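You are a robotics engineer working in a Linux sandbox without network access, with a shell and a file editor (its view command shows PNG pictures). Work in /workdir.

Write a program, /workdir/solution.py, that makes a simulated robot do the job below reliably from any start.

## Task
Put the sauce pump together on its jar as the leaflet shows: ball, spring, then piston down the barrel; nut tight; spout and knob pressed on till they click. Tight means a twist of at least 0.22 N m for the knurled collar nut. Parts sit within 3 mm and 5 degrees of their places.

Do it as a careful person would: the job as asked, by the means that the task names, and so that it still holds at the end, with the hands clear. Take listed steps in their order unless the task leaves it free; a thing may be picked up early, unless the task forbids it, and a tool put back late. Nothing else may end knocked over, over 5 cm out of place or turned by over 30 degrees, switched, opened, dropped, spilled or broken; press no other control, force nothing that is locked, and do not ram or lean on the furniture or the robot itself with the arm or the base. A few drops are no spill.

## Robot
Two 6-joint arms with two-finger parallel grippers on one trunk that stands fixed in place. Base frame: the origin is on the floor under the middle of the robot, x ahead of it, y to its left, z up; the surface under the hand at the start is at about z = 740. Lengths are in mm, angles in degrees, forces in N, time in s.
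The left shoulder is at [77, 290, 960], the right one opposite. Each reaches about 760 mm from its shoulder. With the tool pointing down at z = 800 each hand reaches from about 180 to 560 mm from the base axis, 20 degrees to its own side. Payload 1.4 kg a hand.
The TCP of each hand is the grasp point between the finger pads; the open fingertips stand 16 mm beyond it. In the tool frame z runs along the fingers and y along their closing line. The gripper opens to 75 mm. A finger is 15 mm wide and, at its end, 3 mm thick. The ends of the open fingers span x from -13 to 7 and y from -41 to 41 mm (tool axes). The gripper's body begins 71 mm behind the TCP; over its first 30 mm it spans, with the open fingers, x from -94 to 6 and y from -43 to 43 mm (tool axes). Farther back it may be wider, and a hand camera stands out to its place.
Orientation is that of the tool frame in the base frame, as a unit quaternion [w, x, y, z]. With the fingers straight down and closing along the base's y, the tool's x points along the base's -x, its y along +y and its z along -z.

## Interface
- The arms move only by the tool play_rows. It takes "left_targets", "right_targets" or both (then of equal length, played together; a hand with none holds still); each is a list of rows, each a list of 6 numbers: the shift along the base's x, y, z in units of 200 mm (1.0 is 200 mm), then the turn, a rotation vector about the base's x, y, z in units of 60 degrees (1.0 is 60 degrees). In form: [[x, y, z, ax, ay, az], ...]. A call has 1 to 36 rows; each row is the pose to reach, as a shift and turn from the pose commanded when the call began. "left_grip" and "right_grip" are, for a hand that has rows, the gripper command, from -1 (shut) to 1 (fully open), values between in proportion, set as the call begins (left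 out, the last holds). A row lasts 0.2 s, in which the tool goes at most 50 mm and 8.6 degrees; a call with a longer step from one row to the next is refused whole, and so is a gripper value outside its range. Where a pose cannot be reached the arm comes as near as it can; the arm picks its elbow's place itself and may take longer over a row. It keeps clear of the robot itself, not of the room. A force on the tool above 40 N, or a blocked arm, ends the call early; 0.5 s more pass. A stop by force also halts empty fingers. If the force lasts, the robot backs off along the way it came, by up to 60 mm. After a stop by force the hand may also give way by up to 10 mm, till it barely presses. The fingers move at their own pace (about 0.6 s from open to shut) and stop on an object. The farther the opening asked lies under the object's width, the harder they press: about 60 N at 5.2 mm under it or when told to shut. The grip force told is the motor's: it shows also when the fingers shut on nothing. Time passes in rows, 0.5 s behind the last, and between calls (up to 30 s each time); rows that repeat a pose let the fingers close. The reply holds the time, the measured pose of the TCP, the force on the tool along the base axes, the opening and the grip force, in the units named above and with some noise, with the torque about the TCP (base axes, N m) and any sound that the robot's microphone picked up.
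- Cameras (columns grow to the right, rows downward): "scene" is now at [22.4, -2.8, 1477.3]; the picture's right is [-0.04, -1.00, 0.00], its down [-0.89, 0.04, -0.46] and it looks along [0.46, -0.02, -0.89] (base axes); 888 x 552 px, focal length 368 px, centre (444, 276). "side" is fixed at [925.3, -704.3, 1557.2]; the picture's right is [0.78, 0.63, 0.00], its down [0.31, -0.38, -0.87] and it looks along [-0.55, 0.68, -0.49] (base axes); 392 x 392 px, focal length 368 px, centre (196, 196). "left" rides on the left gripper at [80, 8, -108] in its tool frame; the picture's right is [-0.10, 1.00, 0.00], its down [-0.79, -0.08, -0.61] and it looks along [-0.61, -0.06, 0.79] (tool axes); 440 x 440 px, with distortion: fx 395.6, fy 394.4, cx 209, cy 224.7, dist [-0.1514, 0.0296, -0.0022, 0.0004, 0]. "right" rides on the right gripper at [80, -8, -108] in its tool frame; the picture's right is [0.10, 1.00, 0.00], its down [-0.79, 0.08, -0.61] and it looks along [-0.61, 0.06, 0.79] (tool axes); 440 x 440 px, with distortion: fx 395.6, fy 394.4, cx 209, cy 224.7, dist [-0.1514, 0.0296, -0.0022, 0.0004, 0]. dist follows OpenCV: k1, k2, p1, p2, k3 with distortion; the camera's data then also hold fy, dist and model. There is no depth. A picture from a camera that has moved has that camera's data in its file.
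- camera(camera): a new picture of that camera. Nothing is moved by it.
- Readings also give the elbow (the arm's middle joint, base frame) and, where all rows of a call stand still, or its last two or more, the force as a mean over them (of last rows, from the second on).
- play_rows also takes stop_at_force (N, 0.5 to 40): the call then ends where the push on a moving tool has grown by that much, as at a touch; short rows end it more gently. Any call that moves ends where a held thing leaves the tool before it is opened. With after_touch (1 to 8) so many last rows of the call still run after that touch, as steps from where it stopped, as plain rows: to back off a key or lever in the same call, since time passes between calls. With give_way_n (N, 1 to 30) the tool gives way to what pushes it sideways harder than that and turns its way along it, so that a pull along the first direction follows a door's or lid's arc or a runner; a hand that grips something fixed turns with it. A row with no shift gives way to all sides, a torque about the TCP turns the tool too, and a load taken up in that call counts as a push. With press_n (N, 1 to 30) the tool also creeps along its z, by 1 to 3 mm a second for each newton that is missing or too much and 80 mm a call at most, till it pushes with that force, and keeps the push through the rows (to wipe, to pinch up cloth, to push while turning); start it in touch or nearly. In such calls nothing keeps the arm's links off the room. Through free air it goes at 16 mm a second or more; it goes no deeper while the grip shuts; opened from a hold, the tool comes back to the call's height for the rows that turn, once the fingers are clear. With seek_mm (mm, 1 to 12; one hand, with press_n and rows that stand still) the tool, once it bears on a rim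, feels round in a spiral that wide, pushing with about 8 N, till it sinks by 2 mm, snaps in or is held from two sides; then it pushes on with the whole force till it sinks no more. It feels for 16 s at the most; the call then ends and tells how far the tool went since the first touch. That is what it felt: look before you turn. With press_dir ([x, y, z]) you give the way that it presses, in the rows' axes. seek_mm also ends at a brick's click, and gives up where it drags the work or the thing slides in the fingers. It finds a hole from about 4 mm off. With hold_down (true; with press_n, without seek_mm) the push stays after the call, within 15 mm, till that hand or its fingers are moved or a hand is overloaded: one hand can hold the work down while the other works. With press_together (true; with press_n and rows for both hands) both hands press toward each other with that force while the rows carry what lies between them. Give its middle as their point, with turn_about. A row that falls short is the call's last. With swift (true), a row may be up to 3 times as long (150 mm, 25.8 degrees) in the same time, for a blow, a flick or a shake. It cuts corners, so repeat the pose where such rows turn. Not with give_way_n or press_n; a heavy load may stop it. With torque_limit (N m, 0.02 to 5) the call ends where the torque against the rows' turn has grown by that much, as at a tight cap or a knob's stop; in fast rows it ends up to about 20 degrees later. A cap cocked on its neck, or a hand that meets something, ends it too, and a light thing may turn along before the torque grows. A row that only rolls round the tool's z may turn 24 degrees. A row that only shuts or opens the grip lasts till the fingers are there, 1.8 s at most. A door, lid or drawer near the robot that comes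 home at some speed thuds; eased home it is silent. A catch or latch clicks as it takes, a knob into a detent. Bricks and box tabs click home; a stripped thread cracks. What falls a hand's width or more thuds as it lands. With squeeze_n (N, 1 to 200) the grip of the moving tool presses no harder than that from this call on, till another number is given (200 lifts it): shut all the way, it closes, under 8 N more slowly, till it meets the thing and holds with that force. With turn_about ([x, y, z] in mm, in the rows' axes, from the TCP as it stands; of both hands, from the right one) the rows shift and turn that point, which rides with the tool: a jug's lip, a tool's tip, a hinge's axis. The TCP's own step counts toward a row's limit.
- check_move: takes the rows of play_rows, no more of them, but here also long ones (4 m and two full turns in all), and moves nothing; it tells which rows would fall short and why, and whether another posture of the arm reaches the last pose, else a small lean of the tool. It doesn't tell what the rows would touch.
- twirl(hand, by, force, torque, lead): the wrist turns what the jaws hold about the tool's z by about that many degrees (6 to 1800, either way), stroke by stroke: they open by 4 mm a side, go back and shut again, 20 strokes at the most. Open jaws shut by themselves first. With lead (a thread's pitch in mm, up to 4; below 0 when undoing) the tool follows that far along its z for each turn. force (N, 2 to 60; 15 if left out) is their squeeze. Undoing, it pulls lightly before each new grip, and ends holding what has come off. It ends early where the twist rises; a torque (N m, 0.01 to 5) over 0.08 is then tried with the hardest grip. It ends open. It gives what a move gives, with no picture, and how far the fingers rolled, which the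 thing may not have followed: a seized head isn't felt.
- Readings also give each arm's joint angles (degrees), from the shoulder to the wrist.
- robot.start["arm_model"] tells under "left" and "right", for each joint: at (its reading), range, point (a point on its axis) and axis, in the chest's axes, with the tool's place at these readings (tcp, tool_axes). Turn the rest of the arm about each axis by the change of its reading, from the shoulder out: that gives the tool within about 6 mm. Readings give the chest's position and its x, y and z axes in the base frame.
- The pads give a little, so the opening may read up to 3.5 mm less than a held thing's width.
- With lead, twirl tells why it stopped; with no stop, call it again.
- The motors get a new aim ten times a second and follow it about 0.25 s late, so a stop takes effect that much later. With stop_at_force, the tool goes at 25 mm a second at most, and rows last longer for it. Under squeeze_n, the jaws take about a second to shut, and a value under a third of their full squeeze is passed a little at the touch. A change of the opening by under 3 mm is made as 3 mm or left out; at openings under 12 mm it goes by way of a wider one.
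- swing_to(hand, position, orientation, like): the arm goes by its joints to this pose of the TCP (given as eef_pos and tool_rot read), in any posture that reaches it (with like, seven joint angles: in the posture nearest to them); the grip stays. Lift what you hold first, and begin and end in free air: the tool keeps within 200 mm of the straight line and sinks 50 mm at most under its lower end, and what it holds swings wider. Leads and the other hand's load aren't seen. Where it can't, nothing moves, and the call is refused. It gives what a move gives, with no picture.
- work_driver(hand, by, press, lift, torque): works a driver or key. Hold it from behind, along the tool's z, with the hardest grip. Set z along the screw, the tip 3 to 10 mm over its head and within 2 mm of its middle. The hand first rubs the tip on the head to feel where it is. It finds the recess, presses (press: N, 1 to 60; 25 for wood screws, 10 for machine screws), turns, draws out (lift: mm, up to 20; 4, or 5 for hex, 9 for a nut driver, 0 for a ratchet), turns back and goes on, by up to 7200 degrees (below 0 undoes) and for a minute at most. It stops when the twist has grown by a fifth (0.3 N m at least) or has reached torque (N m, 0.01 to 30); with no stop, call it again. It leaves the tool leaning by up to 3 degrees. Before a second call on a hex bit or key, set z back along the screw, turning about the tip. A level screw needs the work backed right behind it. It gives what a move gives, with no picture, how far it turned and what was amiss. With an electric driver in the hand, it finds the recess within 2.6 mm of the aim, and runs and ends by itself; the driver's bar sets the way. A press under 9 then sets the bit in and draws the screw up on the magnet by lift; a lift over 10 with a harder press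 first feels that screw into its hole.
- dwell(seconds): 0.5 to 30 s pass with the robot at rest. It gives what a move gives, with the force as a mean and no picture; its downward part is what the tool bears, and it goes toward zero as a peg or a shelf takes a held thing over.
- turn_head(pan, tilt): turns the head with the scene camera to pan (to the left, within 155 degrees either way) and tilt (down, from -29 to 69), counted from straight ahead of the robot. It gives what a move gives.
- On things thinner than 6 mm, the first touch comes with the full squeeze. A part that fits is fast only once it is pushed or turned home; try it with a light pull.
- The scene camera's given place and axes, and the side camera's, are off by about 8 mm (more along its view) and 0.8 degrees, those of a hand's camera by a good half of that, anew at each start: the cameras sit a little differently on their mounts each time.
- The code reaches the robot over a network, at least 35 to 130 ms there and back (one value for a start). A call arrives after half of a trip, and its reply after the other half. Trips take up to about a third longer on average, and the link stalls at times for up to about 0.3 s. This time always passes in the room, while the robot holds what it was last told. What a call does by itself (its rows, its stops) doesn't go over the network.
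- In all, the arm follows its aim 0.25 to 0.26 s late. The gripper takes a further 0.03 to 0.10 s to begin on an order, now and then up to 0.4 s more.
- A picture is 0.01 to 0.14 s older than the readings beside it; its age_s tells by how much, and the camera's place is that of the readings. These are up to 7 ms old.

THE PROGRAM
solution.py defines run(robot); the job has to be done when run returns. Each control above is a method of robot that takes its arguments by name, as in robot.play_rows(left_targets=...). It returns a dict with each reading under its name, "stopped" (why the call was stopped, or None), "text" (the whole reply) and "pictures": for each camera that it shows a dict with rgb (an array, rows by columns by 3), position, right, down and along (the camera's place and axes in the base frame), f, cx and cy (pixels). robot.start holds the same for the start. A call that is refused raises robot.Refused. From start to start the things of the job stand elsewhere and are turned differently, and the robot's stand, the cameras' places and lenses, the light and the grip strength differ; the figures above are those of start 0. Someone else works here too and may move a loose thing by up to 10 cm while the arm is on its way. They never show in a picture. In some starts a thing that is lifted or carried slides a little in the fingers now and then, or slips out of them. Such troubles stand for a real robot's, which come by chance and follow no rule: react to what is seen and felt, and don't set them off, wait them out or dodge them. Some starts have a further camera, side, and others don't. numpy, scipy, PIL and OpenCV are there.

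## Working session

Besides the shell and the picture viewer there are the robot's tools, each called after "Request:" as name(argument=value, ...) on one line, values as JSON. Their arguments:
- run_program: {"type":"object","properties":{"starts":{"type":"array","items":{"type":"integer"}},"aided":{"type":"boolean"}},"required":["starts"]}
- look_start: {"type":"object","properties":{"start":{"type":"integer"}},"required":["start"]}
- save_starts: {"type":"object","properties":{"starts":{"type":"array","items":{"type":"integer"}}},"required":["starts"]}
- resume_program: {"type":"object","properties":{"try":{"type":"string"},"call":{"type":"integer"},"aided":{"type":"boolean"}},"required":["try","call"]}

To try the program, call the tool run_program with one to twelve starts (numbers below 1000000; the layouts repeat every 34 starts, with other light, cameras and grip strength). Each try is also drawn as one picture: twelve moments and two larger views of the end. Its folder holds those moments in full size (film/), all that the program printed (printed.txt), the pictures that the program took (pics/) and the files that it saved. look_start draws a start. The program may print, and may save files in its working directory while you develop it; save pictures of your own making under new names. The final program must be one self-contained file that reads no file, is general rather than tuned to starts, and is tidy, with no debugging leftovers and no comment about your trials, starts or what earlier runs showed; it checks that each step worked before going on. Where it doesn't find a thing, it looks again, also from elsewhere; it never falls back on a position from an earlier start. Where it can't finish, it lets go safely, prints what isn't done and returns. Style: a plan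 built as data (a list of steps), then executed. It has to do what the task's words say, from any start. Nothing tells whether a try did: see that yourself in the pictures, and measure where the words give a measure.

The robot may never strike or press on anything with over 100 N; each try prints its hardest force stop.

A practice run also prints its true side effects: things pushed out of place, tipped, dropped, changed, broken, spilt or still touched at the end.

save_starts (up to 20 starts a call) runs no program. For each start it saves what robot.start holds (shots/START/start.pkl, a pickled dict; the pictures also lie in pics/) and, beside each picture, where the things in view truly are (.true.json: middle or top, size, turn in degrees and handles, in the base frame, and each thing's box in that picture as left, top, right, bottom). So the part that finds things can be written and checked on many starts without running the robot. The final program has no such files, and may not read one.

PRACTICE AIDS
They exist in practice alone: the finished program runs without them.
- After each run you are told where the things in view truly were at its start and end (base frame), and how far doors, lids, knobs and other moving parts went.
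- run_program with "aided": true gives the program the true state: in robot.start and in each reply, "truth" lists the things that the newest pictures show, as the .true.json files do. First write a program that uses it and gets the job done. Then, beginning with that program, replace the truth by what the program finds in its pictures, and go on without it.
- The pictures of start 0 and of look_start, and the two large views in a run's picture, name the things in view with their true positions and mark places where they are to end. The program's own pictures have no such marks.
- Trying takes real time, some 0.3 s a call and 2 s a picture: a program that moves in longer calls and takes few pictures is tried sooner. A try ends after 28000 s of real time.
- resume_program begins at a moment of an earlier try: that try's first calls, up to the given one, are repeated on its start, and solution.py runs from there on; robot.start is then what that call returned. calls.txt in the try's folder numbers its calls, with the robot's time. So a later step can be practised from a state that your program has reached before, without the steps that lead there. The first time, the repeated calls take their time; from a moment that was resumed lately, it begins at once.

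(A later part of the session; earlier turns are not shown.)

View /workdir/v/a.png

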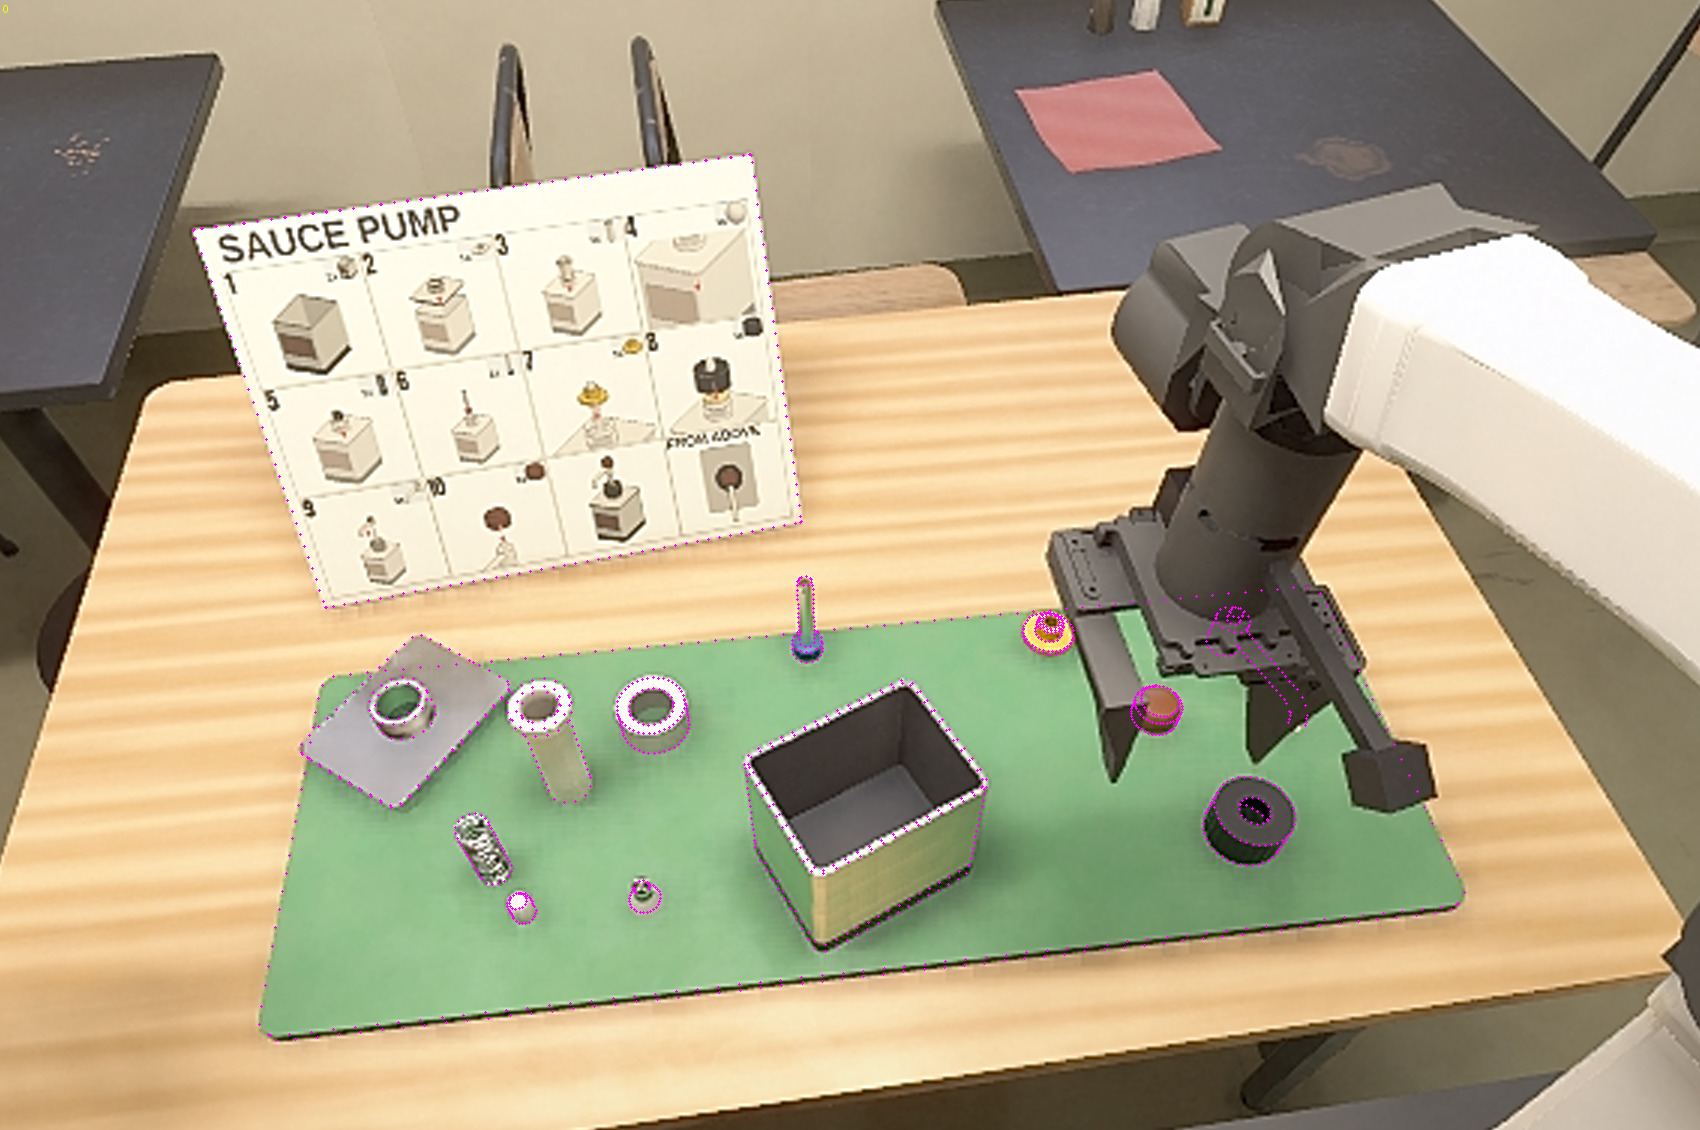

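```bash
cd /workdir && ls -la . src dev && cat build.sh
```

```text
.:
total 60
drwxr-xr-x  9 agent agent 4096 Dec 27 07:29 .
drwxr-xr-x 22 root  root  4096 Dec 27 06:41 ..
-rwxr-xr-x  1 agent agent   93 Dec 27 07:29 build.sh
drwxr-xr-x  2 agent agent 4096 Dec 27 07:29 dev
-rw-r--r--  1 agent agent  737 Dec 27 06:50 montage.py
drwxr-xr-x  2 agent agent 4096 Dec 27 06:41 pics
drwxr-xr-x 12 agent agent 4096 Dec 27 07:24 runs
drwxr-xr-x 36 agent agent 4096 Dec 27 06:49 shots
-rw-r--r--  1 agent agent 5585 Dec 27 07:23 solution.py
drwxr-xr-x  2 agent agent 4096 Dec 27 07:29 src
drwxr-xr-x  3 agent agent 4096 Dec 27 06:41 start0
-rw-r--r--  1 agent agent  521 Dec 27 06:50 tr.py
drwxr-xr-x  2 agent agent 4096 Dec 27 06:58 v

dev:
total 56
drwxr-xr-x 2 agent agent 4096 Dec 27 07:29 .
drwxr-xr-x 9 agent agent 4096 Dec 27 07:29 ..
-rw-r--r-- 1 agent agent 4760 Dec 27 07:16 base.py
-rw-r--r-- 1 agent agent 1483 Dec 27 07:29 lib.py
-rw-r--r-- 1 agent agent  642 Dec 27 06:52 p1.py
-rw-r--r-- 1 agent agent 1305 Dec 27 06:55 p2.py
-rw-r--r-- 1 agent agent  995 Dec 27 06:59 p3.py
-rw-r--r-- 1 agent agent 1757 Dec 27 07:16 p4.py
-rw-r--r-- 1 agent agent 1081 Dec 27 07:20 p5.py
-rw-r--r-- 1 agent agent  825 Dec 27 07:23 p6.py
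-rw-r--r-- 1 agent agent 2069 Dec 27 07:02 sfm.py
-rw-r--r-- 1 agent agent 3047 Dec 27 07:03 sfm2.py
-rw-r--r-- 1 agent agent 2576 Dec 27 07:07 sfm3.py

src:
total 56
drwxr-xr-x 2 agent agent  4096 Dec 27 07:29 .
drwxr-xr-x 9 agent agent  4096 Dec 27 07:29 ..
-rw-r--r-- 1 agent agent  6968 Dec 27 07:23 a_math.py
-rw-r--r-- 1 agent agent  9752 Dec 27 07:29 b_shapes.py
-rw-r--r-- 1 agent agent  2753 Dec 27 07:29 c_parts.py
-rw-r--r-- 1 agent agent 15150 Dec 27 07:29 d_vision.py
-rw-r--r-- 1 agent agent  6366 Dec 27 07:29 e_belief.py
#!/bin/bash
# usage: build.sh [extra dev files]
cd /workdir; cat src/*.py "$@" > solution.py
```

```bash
cd /workdir && cat src/a_math.py src/b_shapes.py src/c_parts.py
```

```text
"""Assembles the sauce pump on its jar with two arms.

Every part has a geometric model. Fitting the models to the pictures feeds one
Kalman filter that holds the parts' poses together with the errors of the arms'
joints and of the cameras' mounts. Grasps and paths are planned against that
estimate, and PLAN, at the end of the file, lists the steps.
Lengths are in mm, angles in degrees, forces in N.
"""
import itertools
from dataclasses import dataclass, field

import cv2
import numpy as np
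from scipy.spatial.transform import Rotation

TABLE_Z = 740.0
BOARD_Z = 750.0
UP = np.array([0.0, 0.0, 1.0])
RAD = np.pi / 180


class Failed(Exception):
    """A step did not work this time; it may be tried again."""


# ---------------------------------------------------------------- geometry

def norm(v, keepdims=False):
    return np.sqrt(np.sum(np.square(v), axis=-1, keepdims=keepdims))


def unit(v):
    v = np.asarray(v, float)
    return v / np.maximum(norm(v, keepdims=True), 1e-9)


def wrap(angle):
    return (angle + 180) % 360 - 180


def heading(v):
    return np.degrees(np.arctan2(v[..., 1], v[..., 0]))


def angle_between(a, b):
    return np.degrees(np.arccos(np.clip(np.sum(unit(a) * unit(b), axis=-1), -1, 1)))


def rot(vector):
    """Rotation matrices from rotation vectors."""
    return Rotation.from_rotvec(np.array(vector, float), degrees=True).as_matrix()


def rotvec(R):
    return Rotation.from_matrix(np.array(R)).as_rotvec(degrees=True)


def about(axis, angle):
    """Rotation matrices about the x, y or z axis (0, 1, 2)."""
    c, s = np.cos(np.radians(angle)), np.sin(np.radians(angle))
    i, j = (axis + 1) % 3, (axis + 2) % 3
    R = np.zeros(np.shape(angle) + (3, 3))
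    R[..., axis, axis] = 1
    R[..., i, i], R[..., j, j], R[..., i, j], R[..., j, i] = c, c, -s, s
    return R


def turn_onto(a, b):
    """The smallest rotation that takes direction a to direction b."""
    axis = np.cross(a, b)
    if norm(axis) < 1e-9:
        axis = np.cross(a, [0.6, 0.8, 0.0] if abs(a[2]) > 0.5 else UP)
    return rot(unit(axis) * angle_between(a, b))


def pose(R=None, p=(0.0, 0.0, 0.0)):
    """4 x 4 poses from rotations and positions (either may be a stack)."""
    R, p = np.eye(3) if R is None else np.asarray(R), np.asarray(p, float)
    T = np.zeros(np.broadcast_shapes(R.shape[:-2], p.shape[:-1]) + (4, 4))
    T[..., :3, :3], T[..., :3, 3], T[..., 3, 3] = R, p, 1
    return T


def inverse(T):
    R = np.swapaxes(T[..., :3, :3], -1, -2)
    return pose(R, -(R @ T[..., :3, 3:])[..., 0])


def carry(T, points):
    """Points (n x 3) taken through a pose or a stack of poses."""
    return np.asarray(points, float) @ np.swapaxes(T[..., :3, :3], -1, -2) + T[..., None, :3, 3]


def place_of(T, point):
    return T[..., :3, :3] @ np.asarray(point, float) + T[..., :3, 3]


def shifted(T, offset):
    return pose(T[..., :3, :3], T[..., :3, 3] + offset)


def nudged(T, delta):
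    """T shifted by delta[:3] and turned about its own origin by delta[3:]."""
    return pose(rot(delta[3:]) @ T[:3, :3], T[:3, 3] + delta[:3])


def difference(T, base):
    """The delta for which nudged(base, delta) is T."""
    turn = T[..., :3, :3] @ np.swapaxes(base[..., :3, :3], -1, -2)
    return np.concatenate([T[..., :3, 3] - base[..., :3, 3], rotvec(turn)], axis=-1)


def skew(v):
    return np.cross(np.eye(3), np.asarray(v, float)[..., None, :])


def tilt_of(T):
    return angle_between(T[..., :3, 2], UP)


# ---------------------------------------------------------------- the arm

BASES = {"left": np.array([60.0, 300.0, 960.0]), "right": np.array([60.0, -300.0, 960.0])}
SHOULDER = np.array([20.0, 0.0, 0.0])
UPPER_ARM = np.array([0.0, 0.0, 264.0])
FOREARM = np.array([245.0, 0.0, 60.0])
WRIST = np.array([0.0, 0.0, -74.0])
HAND = np.array([44.0, 0.0, 166.3])
DOWN = np.diag([-1.0, 1.0, -1.0])
# Joint angles here count from: upper arm upright, forearm level, tool down.
JOINT_LOW = np.array([-145.0, -88.0, -88.0, -178.0, -88.0, -118.0])
JOINT_HIGH = np.array([145.0, 118.0, 85.0, -2.0, 88.0, 118.0])


def chain(hand, q):
    """Points on the six joints, their axes, and the tool's pose."""
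    q = np.asarray(q, float)
    yaw = about(2, q[..., 0])
    pitch = [yaw @ about(1, q[..., 1:n].sum(-1)) for n in (2, 3, 4)]
    shoulder = BASES[hand] + yaw @ SHOULDER
    elbow = shoulder + pitch[0] @ UPPER_ARM
    knuckle = elbow + pitch[1] @ FOREARM
    wrist = knuckle + pitch[2] @ WRIST
    R = pitch[2] @ about(0, q[..., 4]) @ about(2, q[..., 5]) @ DOWN
    points = np.stack([BASES[hand] + 0 * wrist, shoulder, elbow, knuckle, wrist, wrist], -2)
    axes = np.stack([yaw[..., 2]] + [yaw[..., 1]] * 3 + [pitch[2][..., 0], -R[..., 2]], -2)
    return points, axes, pose(R, wrist + R @ HAND)


def forward(hand, q):
    return chain(hand, q)[2]


def solve(hand, T):
    """Joint angles for tool poses, and how many degrees they keep from the joints' ends."""
    R = T[..., :3, :3]
    wrist = T[..., :3, 3] - R @ HAND - BASES[hand]
    q0 = heading(wrist)
    local = about(2, -q0) @ R @ DOWN
    pitch = np.degrees(np.arctan2(local[..., 0, 2], local[..., 2, 2]))
    q4 = -np.degrees(np.arcsin(np.clip(local[..., 1, 2], -1, 1)))
    q5 = np.degrees(np.arctan2(local[..., 1, 0], local[..., 1, 1]))
    reach = (about(2, -q0) @ wrist[..., None])[..., 0] - SHOULDER - about(1, pitch) @ WRIST
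    a, b, d = norm(UPPER_ARM), norm(FOREARM), norm(reach)
    cosine = (d * d - a * a - b * b) / (2 * a * b)
    bend = np.arccos(np.clip(cosine, -1, 1))
    q1 = np.degrees(np.arctan2(reach[..., 0], reach[..., 2])
                    - np.arctan2(b * np.sin(bend), a + b * np.cos(bend)))
    q2 = np.degrees(bend - np.arctan2(FOREARM[0], FOREARM[2]))
    q = np.stack([q0, q1, q2, wrap(pitch - q1 - q2 + 90) - 90, q4, q5], -1)
    room = np.minimum(q - JOINT_LOW, JOINT_HIGH - q).min(-1)
    room = np.minimum(room, (np.degrees(bend) - 8) / 2)
    return q, np.where(np.abs(cosine) < 1, room, -99.0)


def gravity_torques(hand, q):
    """Roughly what the arm's own weight asks of each joint (N m)."""
    points, axes, T = chain(hand, q)
    masses = [(1.2, (points[..., 1, :] + points[..., 2, :]) / 2, 2),
              (1.0, (points[..., 2, :] + points[..., 3, :]) / 2, 3),
              (0.45, (points[..., 3, :] + points[..., 4, :]) / 2, 4),
              (0.4, points[..., 4, :], 5),
              (0.8, place_of(T, [-35, 0, -110]), 6)]
    torques = np.zeros(np.shape(q))
    for mass, centre, joints in masses:
        moments = np.cross(centre[..., None, :] - points, -9.81e-3 * mass * UP)
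        torques[..., :joints] += np.sum(moments * axes, -1)[..., :joints]
    return torques


def reading_pose(reply, hand):
    w, x, y, z = reply[hand + "_tool_rot"]
    return pose(Rotation.from_quat([x, y, z, w]).as_matrix(), reply[hand + "_eef_pos"])


def camera_pose(picture):
    u, _, v = np.linalg.svd(np.array([picture["right"], picture["down"], picture["along"]]).T)
    return pose(u @ v, picture["position"])


# ---------------------------------------------------------------- shapes

class Solid:
    """A profile of (r, z) corners swept round the z axis, or round a core rectangle.

    The profile runs anticlockwise. A third number at a corner tells how well it
    shows as a crease (1 if left out); below 0 it is not matched at all.
    """
    GRID = 0.25
    PAD = 3.0

    def __init__(self, colour, profile, core=(0.0, 0.0), at=None):
        self.colour = colour
        self.corners = np.array([c[:2] for c in profile], float)
        self.crease = np.array([c[2] if len(c) > 2 else 1.0 for c in profile])
        self.core = np.array(core, float)
        self.at = pose() if at is None else at
        self.back = inverse(self.at)
        self.sides = np.roll(self.corners, -1, 0) - self.corners
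        self.normals = unit(self.sides[:, ::-1] * [1, -1])
        self.low = np.array([0.0, self.corners[:, 1].min() - self.PAD])
        self.high = self.corners.max(0) + self.PAD
        self.reach = norm(self.core) + self.corners[:, 0].max()
        self.middle = place_of(self.at, [0, 0, (self.low[1] + self.high[1]) / 2])
        self.radius = np.hypot(self.reach, np.ptp(self.corners[:, 1]) / 2)
        self.field = self._distance_field()

    def _distance_field(self):
        cells = np.meshgrid(*[np.arange(a, b + self.GRID, self.GRID)
                              for a, b in zip(self.low, self.high)], indexing="ij")
        cells = np.stack(cells, -1) + [1e-3, 1e-3]
        distance, inside = np.full(cells.shape[:2], 1e3), np.zeros(cells.shape[:2], bool)
        for corner, side in zip(self.corners, self.sides):
            d = cells - corner
            if corner[0] > 0 or side[0] != 0:
                t = np.clip(d @ side / (side @ side), 0, 1)
                distance = np.minimum(distance, norm(d - t[..., None] * side))
            if side[1] != 0:
                t = d[..., 1] / side[1]
                inside ^= (t >= 0) & (t < 1) & (d[..., 0] < t * side[0])
        return np.where(inside, -distance, distance).astype(np.float32)

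    def distance(self, points):
        """Signed distance of points given in the part's frame."""
        p = points @ self.back[:3, :3].T + self.back[:3, 3]
        r = np.hypot(np.maximum(np.abs(p[..., 0]) - self.core[0], 0),
                     np.maximum(np.abs(p[..., 1]) - self.core[1], 0))
        near_r, near_z = np.minimum(r, self.high[0]), np.clip(p[..., 2], self.low[1], self.high[1])
        d = self.field[(near_r / self.GRID + 0.5).astype(int),
                       ((near_z - self.low[1]) / self.GRID + 0.5).astype(int)]
        beyond = np.hypot(r - near_r, p[..., 2] - near_z)
        return np.where(beyond > 0, beyond + np.maximum(d - 1.2, 0), d)

    def ring(self, r, z, spacing):
        """Points round the sweep at (r, z), with their outward directions."""
        n = 4 * max(2, int(np.pi * r / 2 / spacing + 0.5))
        turn = (np.arange(n) + 0.5) * 2 * np.pi / n
        out = np.stack([np.cos(turn), np.sin(turn)], -1)
        feet = np.sign(out) * self.core
        for axis in (0, 1):
            n = int(2 * self.core[axis] / spacing)
            for side in (-1, 1) if n else ():
                direction = np.tile(np.eye(2)[1 - axis] * side, (n, 1))
                along = np.outer((np.arange(n) + 0.5) * 2 / n - 1, np.eye(2)[axis])
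                out = np.vstack([out, direction])
                feet = np.vstack([feet, (direction + along) * self.core])
        return np.c_[feet + r * out, np.full(len(out), z)], np.c_[out, np.zeros(len(out))]

    def skin(self, spacing):
        """Points on the surface with their normals, in the part's frame."""
        points, normals = [], []
        for corner, side, normal in zip(self.corners, self.sides, self.normals):
            if corner[0] == 0 and side[0] == 0:
                continue
            n = max(1, int(norm(side) / spacing + 0.5))
            for r, z in corner + np.outer((np.arange(n) + 0.5) / n, side):
                p, out = self.ring(r, z, spacing)
                keep = slice(None, None, int(np.clip(spacing / norm(side), 1, 4)))
                points.append(p[keep])
                normals.append((out * normal[0] + UP * normal[1])[keep])
            if normal[0] == 0 and min(corner[0], corner[0] + side[0]) == 0 and self.core.all():
                grid = [np.linspace(-a, a, int(2 * a / spacing) + 1) for a in self.core]
                p = np.array(list(itertools.product(*grid, [corner[1]])))
                points.append(p)
                normals.append(np.tile(UP * normal[1], (len(p), 1)))
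        return carry(self.at, np.vstack(points)), np.vstack(normals) @ self.at[:3, :3].T

    def outline(self, eye, spacing):
        """Edges facing the eye: rows of point, tangent, outward, weight, is-contour."""
        eye = place_of(self.back, eye)
        rows = []
        for i, (r, z) in enumerate(self.corners):
            if r == 0 or self.crease[i] < 0:
                continue
            p, out = self.ring(r, z, spacing)
            faces = [out * n[0] + UP * n[1] for n in (self.normals[i - 1], self.normals[i])]
            facing = [np.sum(face * (eye - p), -1) > 0 for face in faces]
            contour = facing[0] ^ facing[1]
            weight = np.where(contour, 1.0, self.crease[i] * (facing[0] & facing[1]))
            rows.append(np.c_[p, np.cross(UP, out), faces[0] + faces[1], weight, contour])
        feet = self.core * [[1, 1], [1, -1], [-1, 1], [-1, -1]] if self.core.any() else [self.core]
        for i, (corner, side, normal) in enumerate(zip(self.corners, self.sides, self.normals)):
            if abs(normal[0]) < 0.05 or (corner[0] == 0 and side[0] == 0):
                continue
            if max(self.crease[i], self.crease[(i + 1) % len(self.crease)]) < 0:
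                continue
            n = max(1, int(norm(side) / spacing + 0.5))
            rz = corner + np.outer((np.arange(n) + 0.5) / n, side)
            for foot, sign in itertools.product(feet, (-1, 1)):
                to_eye = eye[:2] - foot
                cosine = (corner[0] - normal[1] / normal[0] * (eye[2] - corner[1])) / norm(to_eye)
                if abs(cosine) >= 1:
                    continue
                turn = np.arctan2(to_eye[1], to_eye[0]) + sign * np.arccos(cosine)
                out = np.array([np.cos(turn), np.sin(turn), 0])
                if (out[:2] * foot < 0).any():
                    continue
                row = np.r_[unit(out * side[0] + UP * side[1]), out * normal[0] + UP * normal[1],
                            min(1.0, norm(side) / spacing), 1.0]
                rows.append(np.c_[foot + rz[:, :1] * out[:2], rz[:, 1], np.tile(row, (n, 1))])
        rows = np.vstack(rows) if rows else np.zeros((0, 11))
        rows = rows[rows[:, 9] > 0]
        R = self.at[:3, :3].T
        return np.c_[carry(self.at, rows[:, :3]), rows[:, 3:6] @ R, rows[:, 6:9] @ R, rows[:, 9:]]

    def hides(self, points, eye, slack):
        """Which points (in the part's frame) this solid hides from the eye."""
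        ray = unit(eye - points)
        closest = np.sum((self.middle - points) * ray, -1)
        miss = norm(points + closest[:, None] * ray - self.middle)
        half = np.sqrt(np.maximum((self.radius + 3) ** 2 - miss ** 2, 0))
        start, end = np.maximum(closest - half, 0.8), np.minimum(closest + half, norm(eye - points))
        hidden, some = np.zeros(len(points), bool), np.flatnonzero(end > start)
        if len(some):
            steps = np.linspace(0, 1, int(np.clip(self.radius, 14, 60))) ** 1.4
            t = start[some, None] + np.outer((end - start)[some], steps)
            samples = points[some, None] + t[..., None] * ray[some, None]
            hidden[some] = self.distance(samples).min(1) < slack
        return hidden


def cylinder(colour, radius, z0, z1, at=None, core=(0.0, 0.0), crease=(1, 1)):
    return Solid(colour, [(0, z0), (radius, z0, crease[0]), (radius, z1, crease[1]), (0, z1)],
                 core, at)


def sphere(colour, radius, centre):
    turns = np.linspace(0, np.pi, 17)
    profile = [(round(radius * np.sin(t), 3), -radius * np.cos(t), 0) for t in turns]
    return Solid(colour, profile, at=pose(p=centre))


def tube(colour, radius, path):
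    """Round pieces along a path; only their flanks count as edges."""
    pieces = []
    for a, b in zip(np.array(path, float), np.array(path[1:], float)):
        length = norm(b - a)
        profile = [(0, 0), (radius, 0, -1), (radius, length / 2, 0), (radius, length, -1), (0, length)]
        pieces.append(Solid(colour, profile, at=pose(turn_onto(UP, unit(b - a)), a)))
    return pieces


class Shape:
    """A rigid thing made of solids. A part's origin is the middle of its underside."""

    def __init__(self, *solids, turns=0):
        self.solids = solids
        self.turns = turns  # looks alike this often in a turn about z; 0 if round
        self.size = max(solid.radius for solid in solids)
        self.spacing = float(np.clip(self.size / 7, 2.5, 14))
        skins = [solid.skin(min(self.spacing, max(solid.radius / 3, 2.5))) for solid in solids]
        self.points = np.vstack([s[0] for s in skins])
        self.normals = np.vstack([s[1] for s in skins])
        self.colours = np.concatenate([[solid.colour] * len(s[0]) for solid, s in zip(solids, skins)])
        self.middle = (self.points.min(0) + self.points.max(0)) / 2
        self.radius = norm(self.points - self.middle).max() + 2
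        self.height = max(self.points[:, 2].max(), 1.0)

    def distance(self, points):
        return np.min([solid.distance(points) for solid in self.solids], 0)

    def hides(self, points, eye, slack=-0.35):
        return np.any([solid.hides(points, eye, slack) for solid in self.solids], 0)


TEE_AT = np.array([-80.0, 160.0, 0.0])
RING_AT = np.array([85.0, 150.0, 0.0])
PEG_AT = np.array([-80.0, 230.0, 0.0])
STAND_AT = pose(about(2, -160.0), [90.5, -309.5, 0.0])

SHAPES = {
    "board": Shape(
        cylinder("green", 15, -10, 0, core=(135, 405), crease=(0, 1)), turns=1),
    "ring": Shape(Solid("white", [(17, 0, -1), (26, 0, 0), (26, 28, 1), (19, 28, 0), (17, 26, 1)])),
    "peg": Shape(Solid("white", [(0, 0), (8, 0, 0), (8, 16, 0), (6, 20, 1), (0, 20)])),
    "tee": Shape(Solid("steel", [(0, 0), (11, 0, 0), (5, 14, 0), (5.5, 16.5, 0), (0, 15)])),
    "stand": Shape(
        Solid("steel", [(0, 0), (15, 0, 0), (13, 10, 0), (5.5, 10, -1), (5.5, 24, -1), (0, 24)]),
        cylinder("steel", 1, 0, 24, at=pose(p=[62, 0, 0]), core=(3, 10), crease=(0, 1)), turns=1),
    "leaflet": Shape(
        cylinder("white", 1, -2, 0, core=(150, 209), crease=(0, 1),
                 at=pose(about(1, -61.0), [73, 0, 132])), turns=1),
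    "jar": Shape(
        Solid("steel", [(0, 12), (10, 12, -1), (10, 120, 1), (7.5, 120, -1), (7.5, 12.5, -1), (0, 12.5)],
              core=(55, 40)),
        Solid("black", [(0, 12.5), (7.5, 12.5, -1), (7.5, 120, -1), (7.4, 120, 1), (7.4, 14, -1), (0, 14)],
              core=(55, 40)),
        cylinder("black", 10, 0, 12, core=(55, 40)), turns=2),
    "lid": Shape(
        cylinder("steel", 10, 8, 11, core=(57, 42), crease=(0, 1)),
        cylinder("steel", 6, 0, 8, core=(55, 40), crease=(-1, -1)),
        Solid("steel", [(17, 11, -1), (22, 11, 0.3), (22, 32, 1), (17, 32, 1)]), turns=2),
    "barrel": Shape(
        Solid("white", [(4, 0, -1), (14, 0, 0), (16, 3, 0), (16, 101, 0), (21, 101, 0.5), (21, 110, 1),
                        (15, 110, 0.3), (13, 106, 0.5), (13, 8, -1), (4, 4, -1)])),
    "ball": Shape(sphere("steel", 7.5, [0, 0, 7.5])),
    "spring": Shape(cylinder("wire", 11.2, 0, 64, crease=(0, 0))),
    "piston": Shape(
        cylinder("blue", 12, 0, 13, crease=(0, 1)),
        Solid("steel", [(0, 13), (6, 13, 0.5), (6, 85, 0), (4.8, 87, 0.5), (0, 87)])),
    "bush": Shape(
        Solid("yellow", [(6.6, 0, 1), (12, 0, 0), (12, 7, 0), (20.5, 7, 0.3), (20.5, 11, 1), (10.5, 11, 0.5),
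                         (10.5, 22.5, 0.3), (9, 24, 0.3), (6.6, 24, 1)])),
    "nut": Shape(
        Solid("black", [(23, 0, 1), (28, 0, 0), (28, 31, 1), (11, 31, 1), (11, 27, -1), (23, 27, -1)])),
    "spout": Shape(
        Solid("white", [(6, 0, -1), (13, 0, 0.3), (13, 30, 1), (5, 30, 0.5), (5, 39, 0.7), (0, 39),
                        (0, 14), (6, 14, -1)]),
        *tube("white", 6, [(13, 0, 22), (76, 0, 20), (87, 0, 14), (91, 0, 0)]), turns=1),
    "knob": Shape(
        Solid("brown", [(5, 0, 1), (18, 0, 0), (18, 15, 0.3), (14.5, 20, 0.5), (0, 20), (0, 10), (5, 10, -1)])),
}
```

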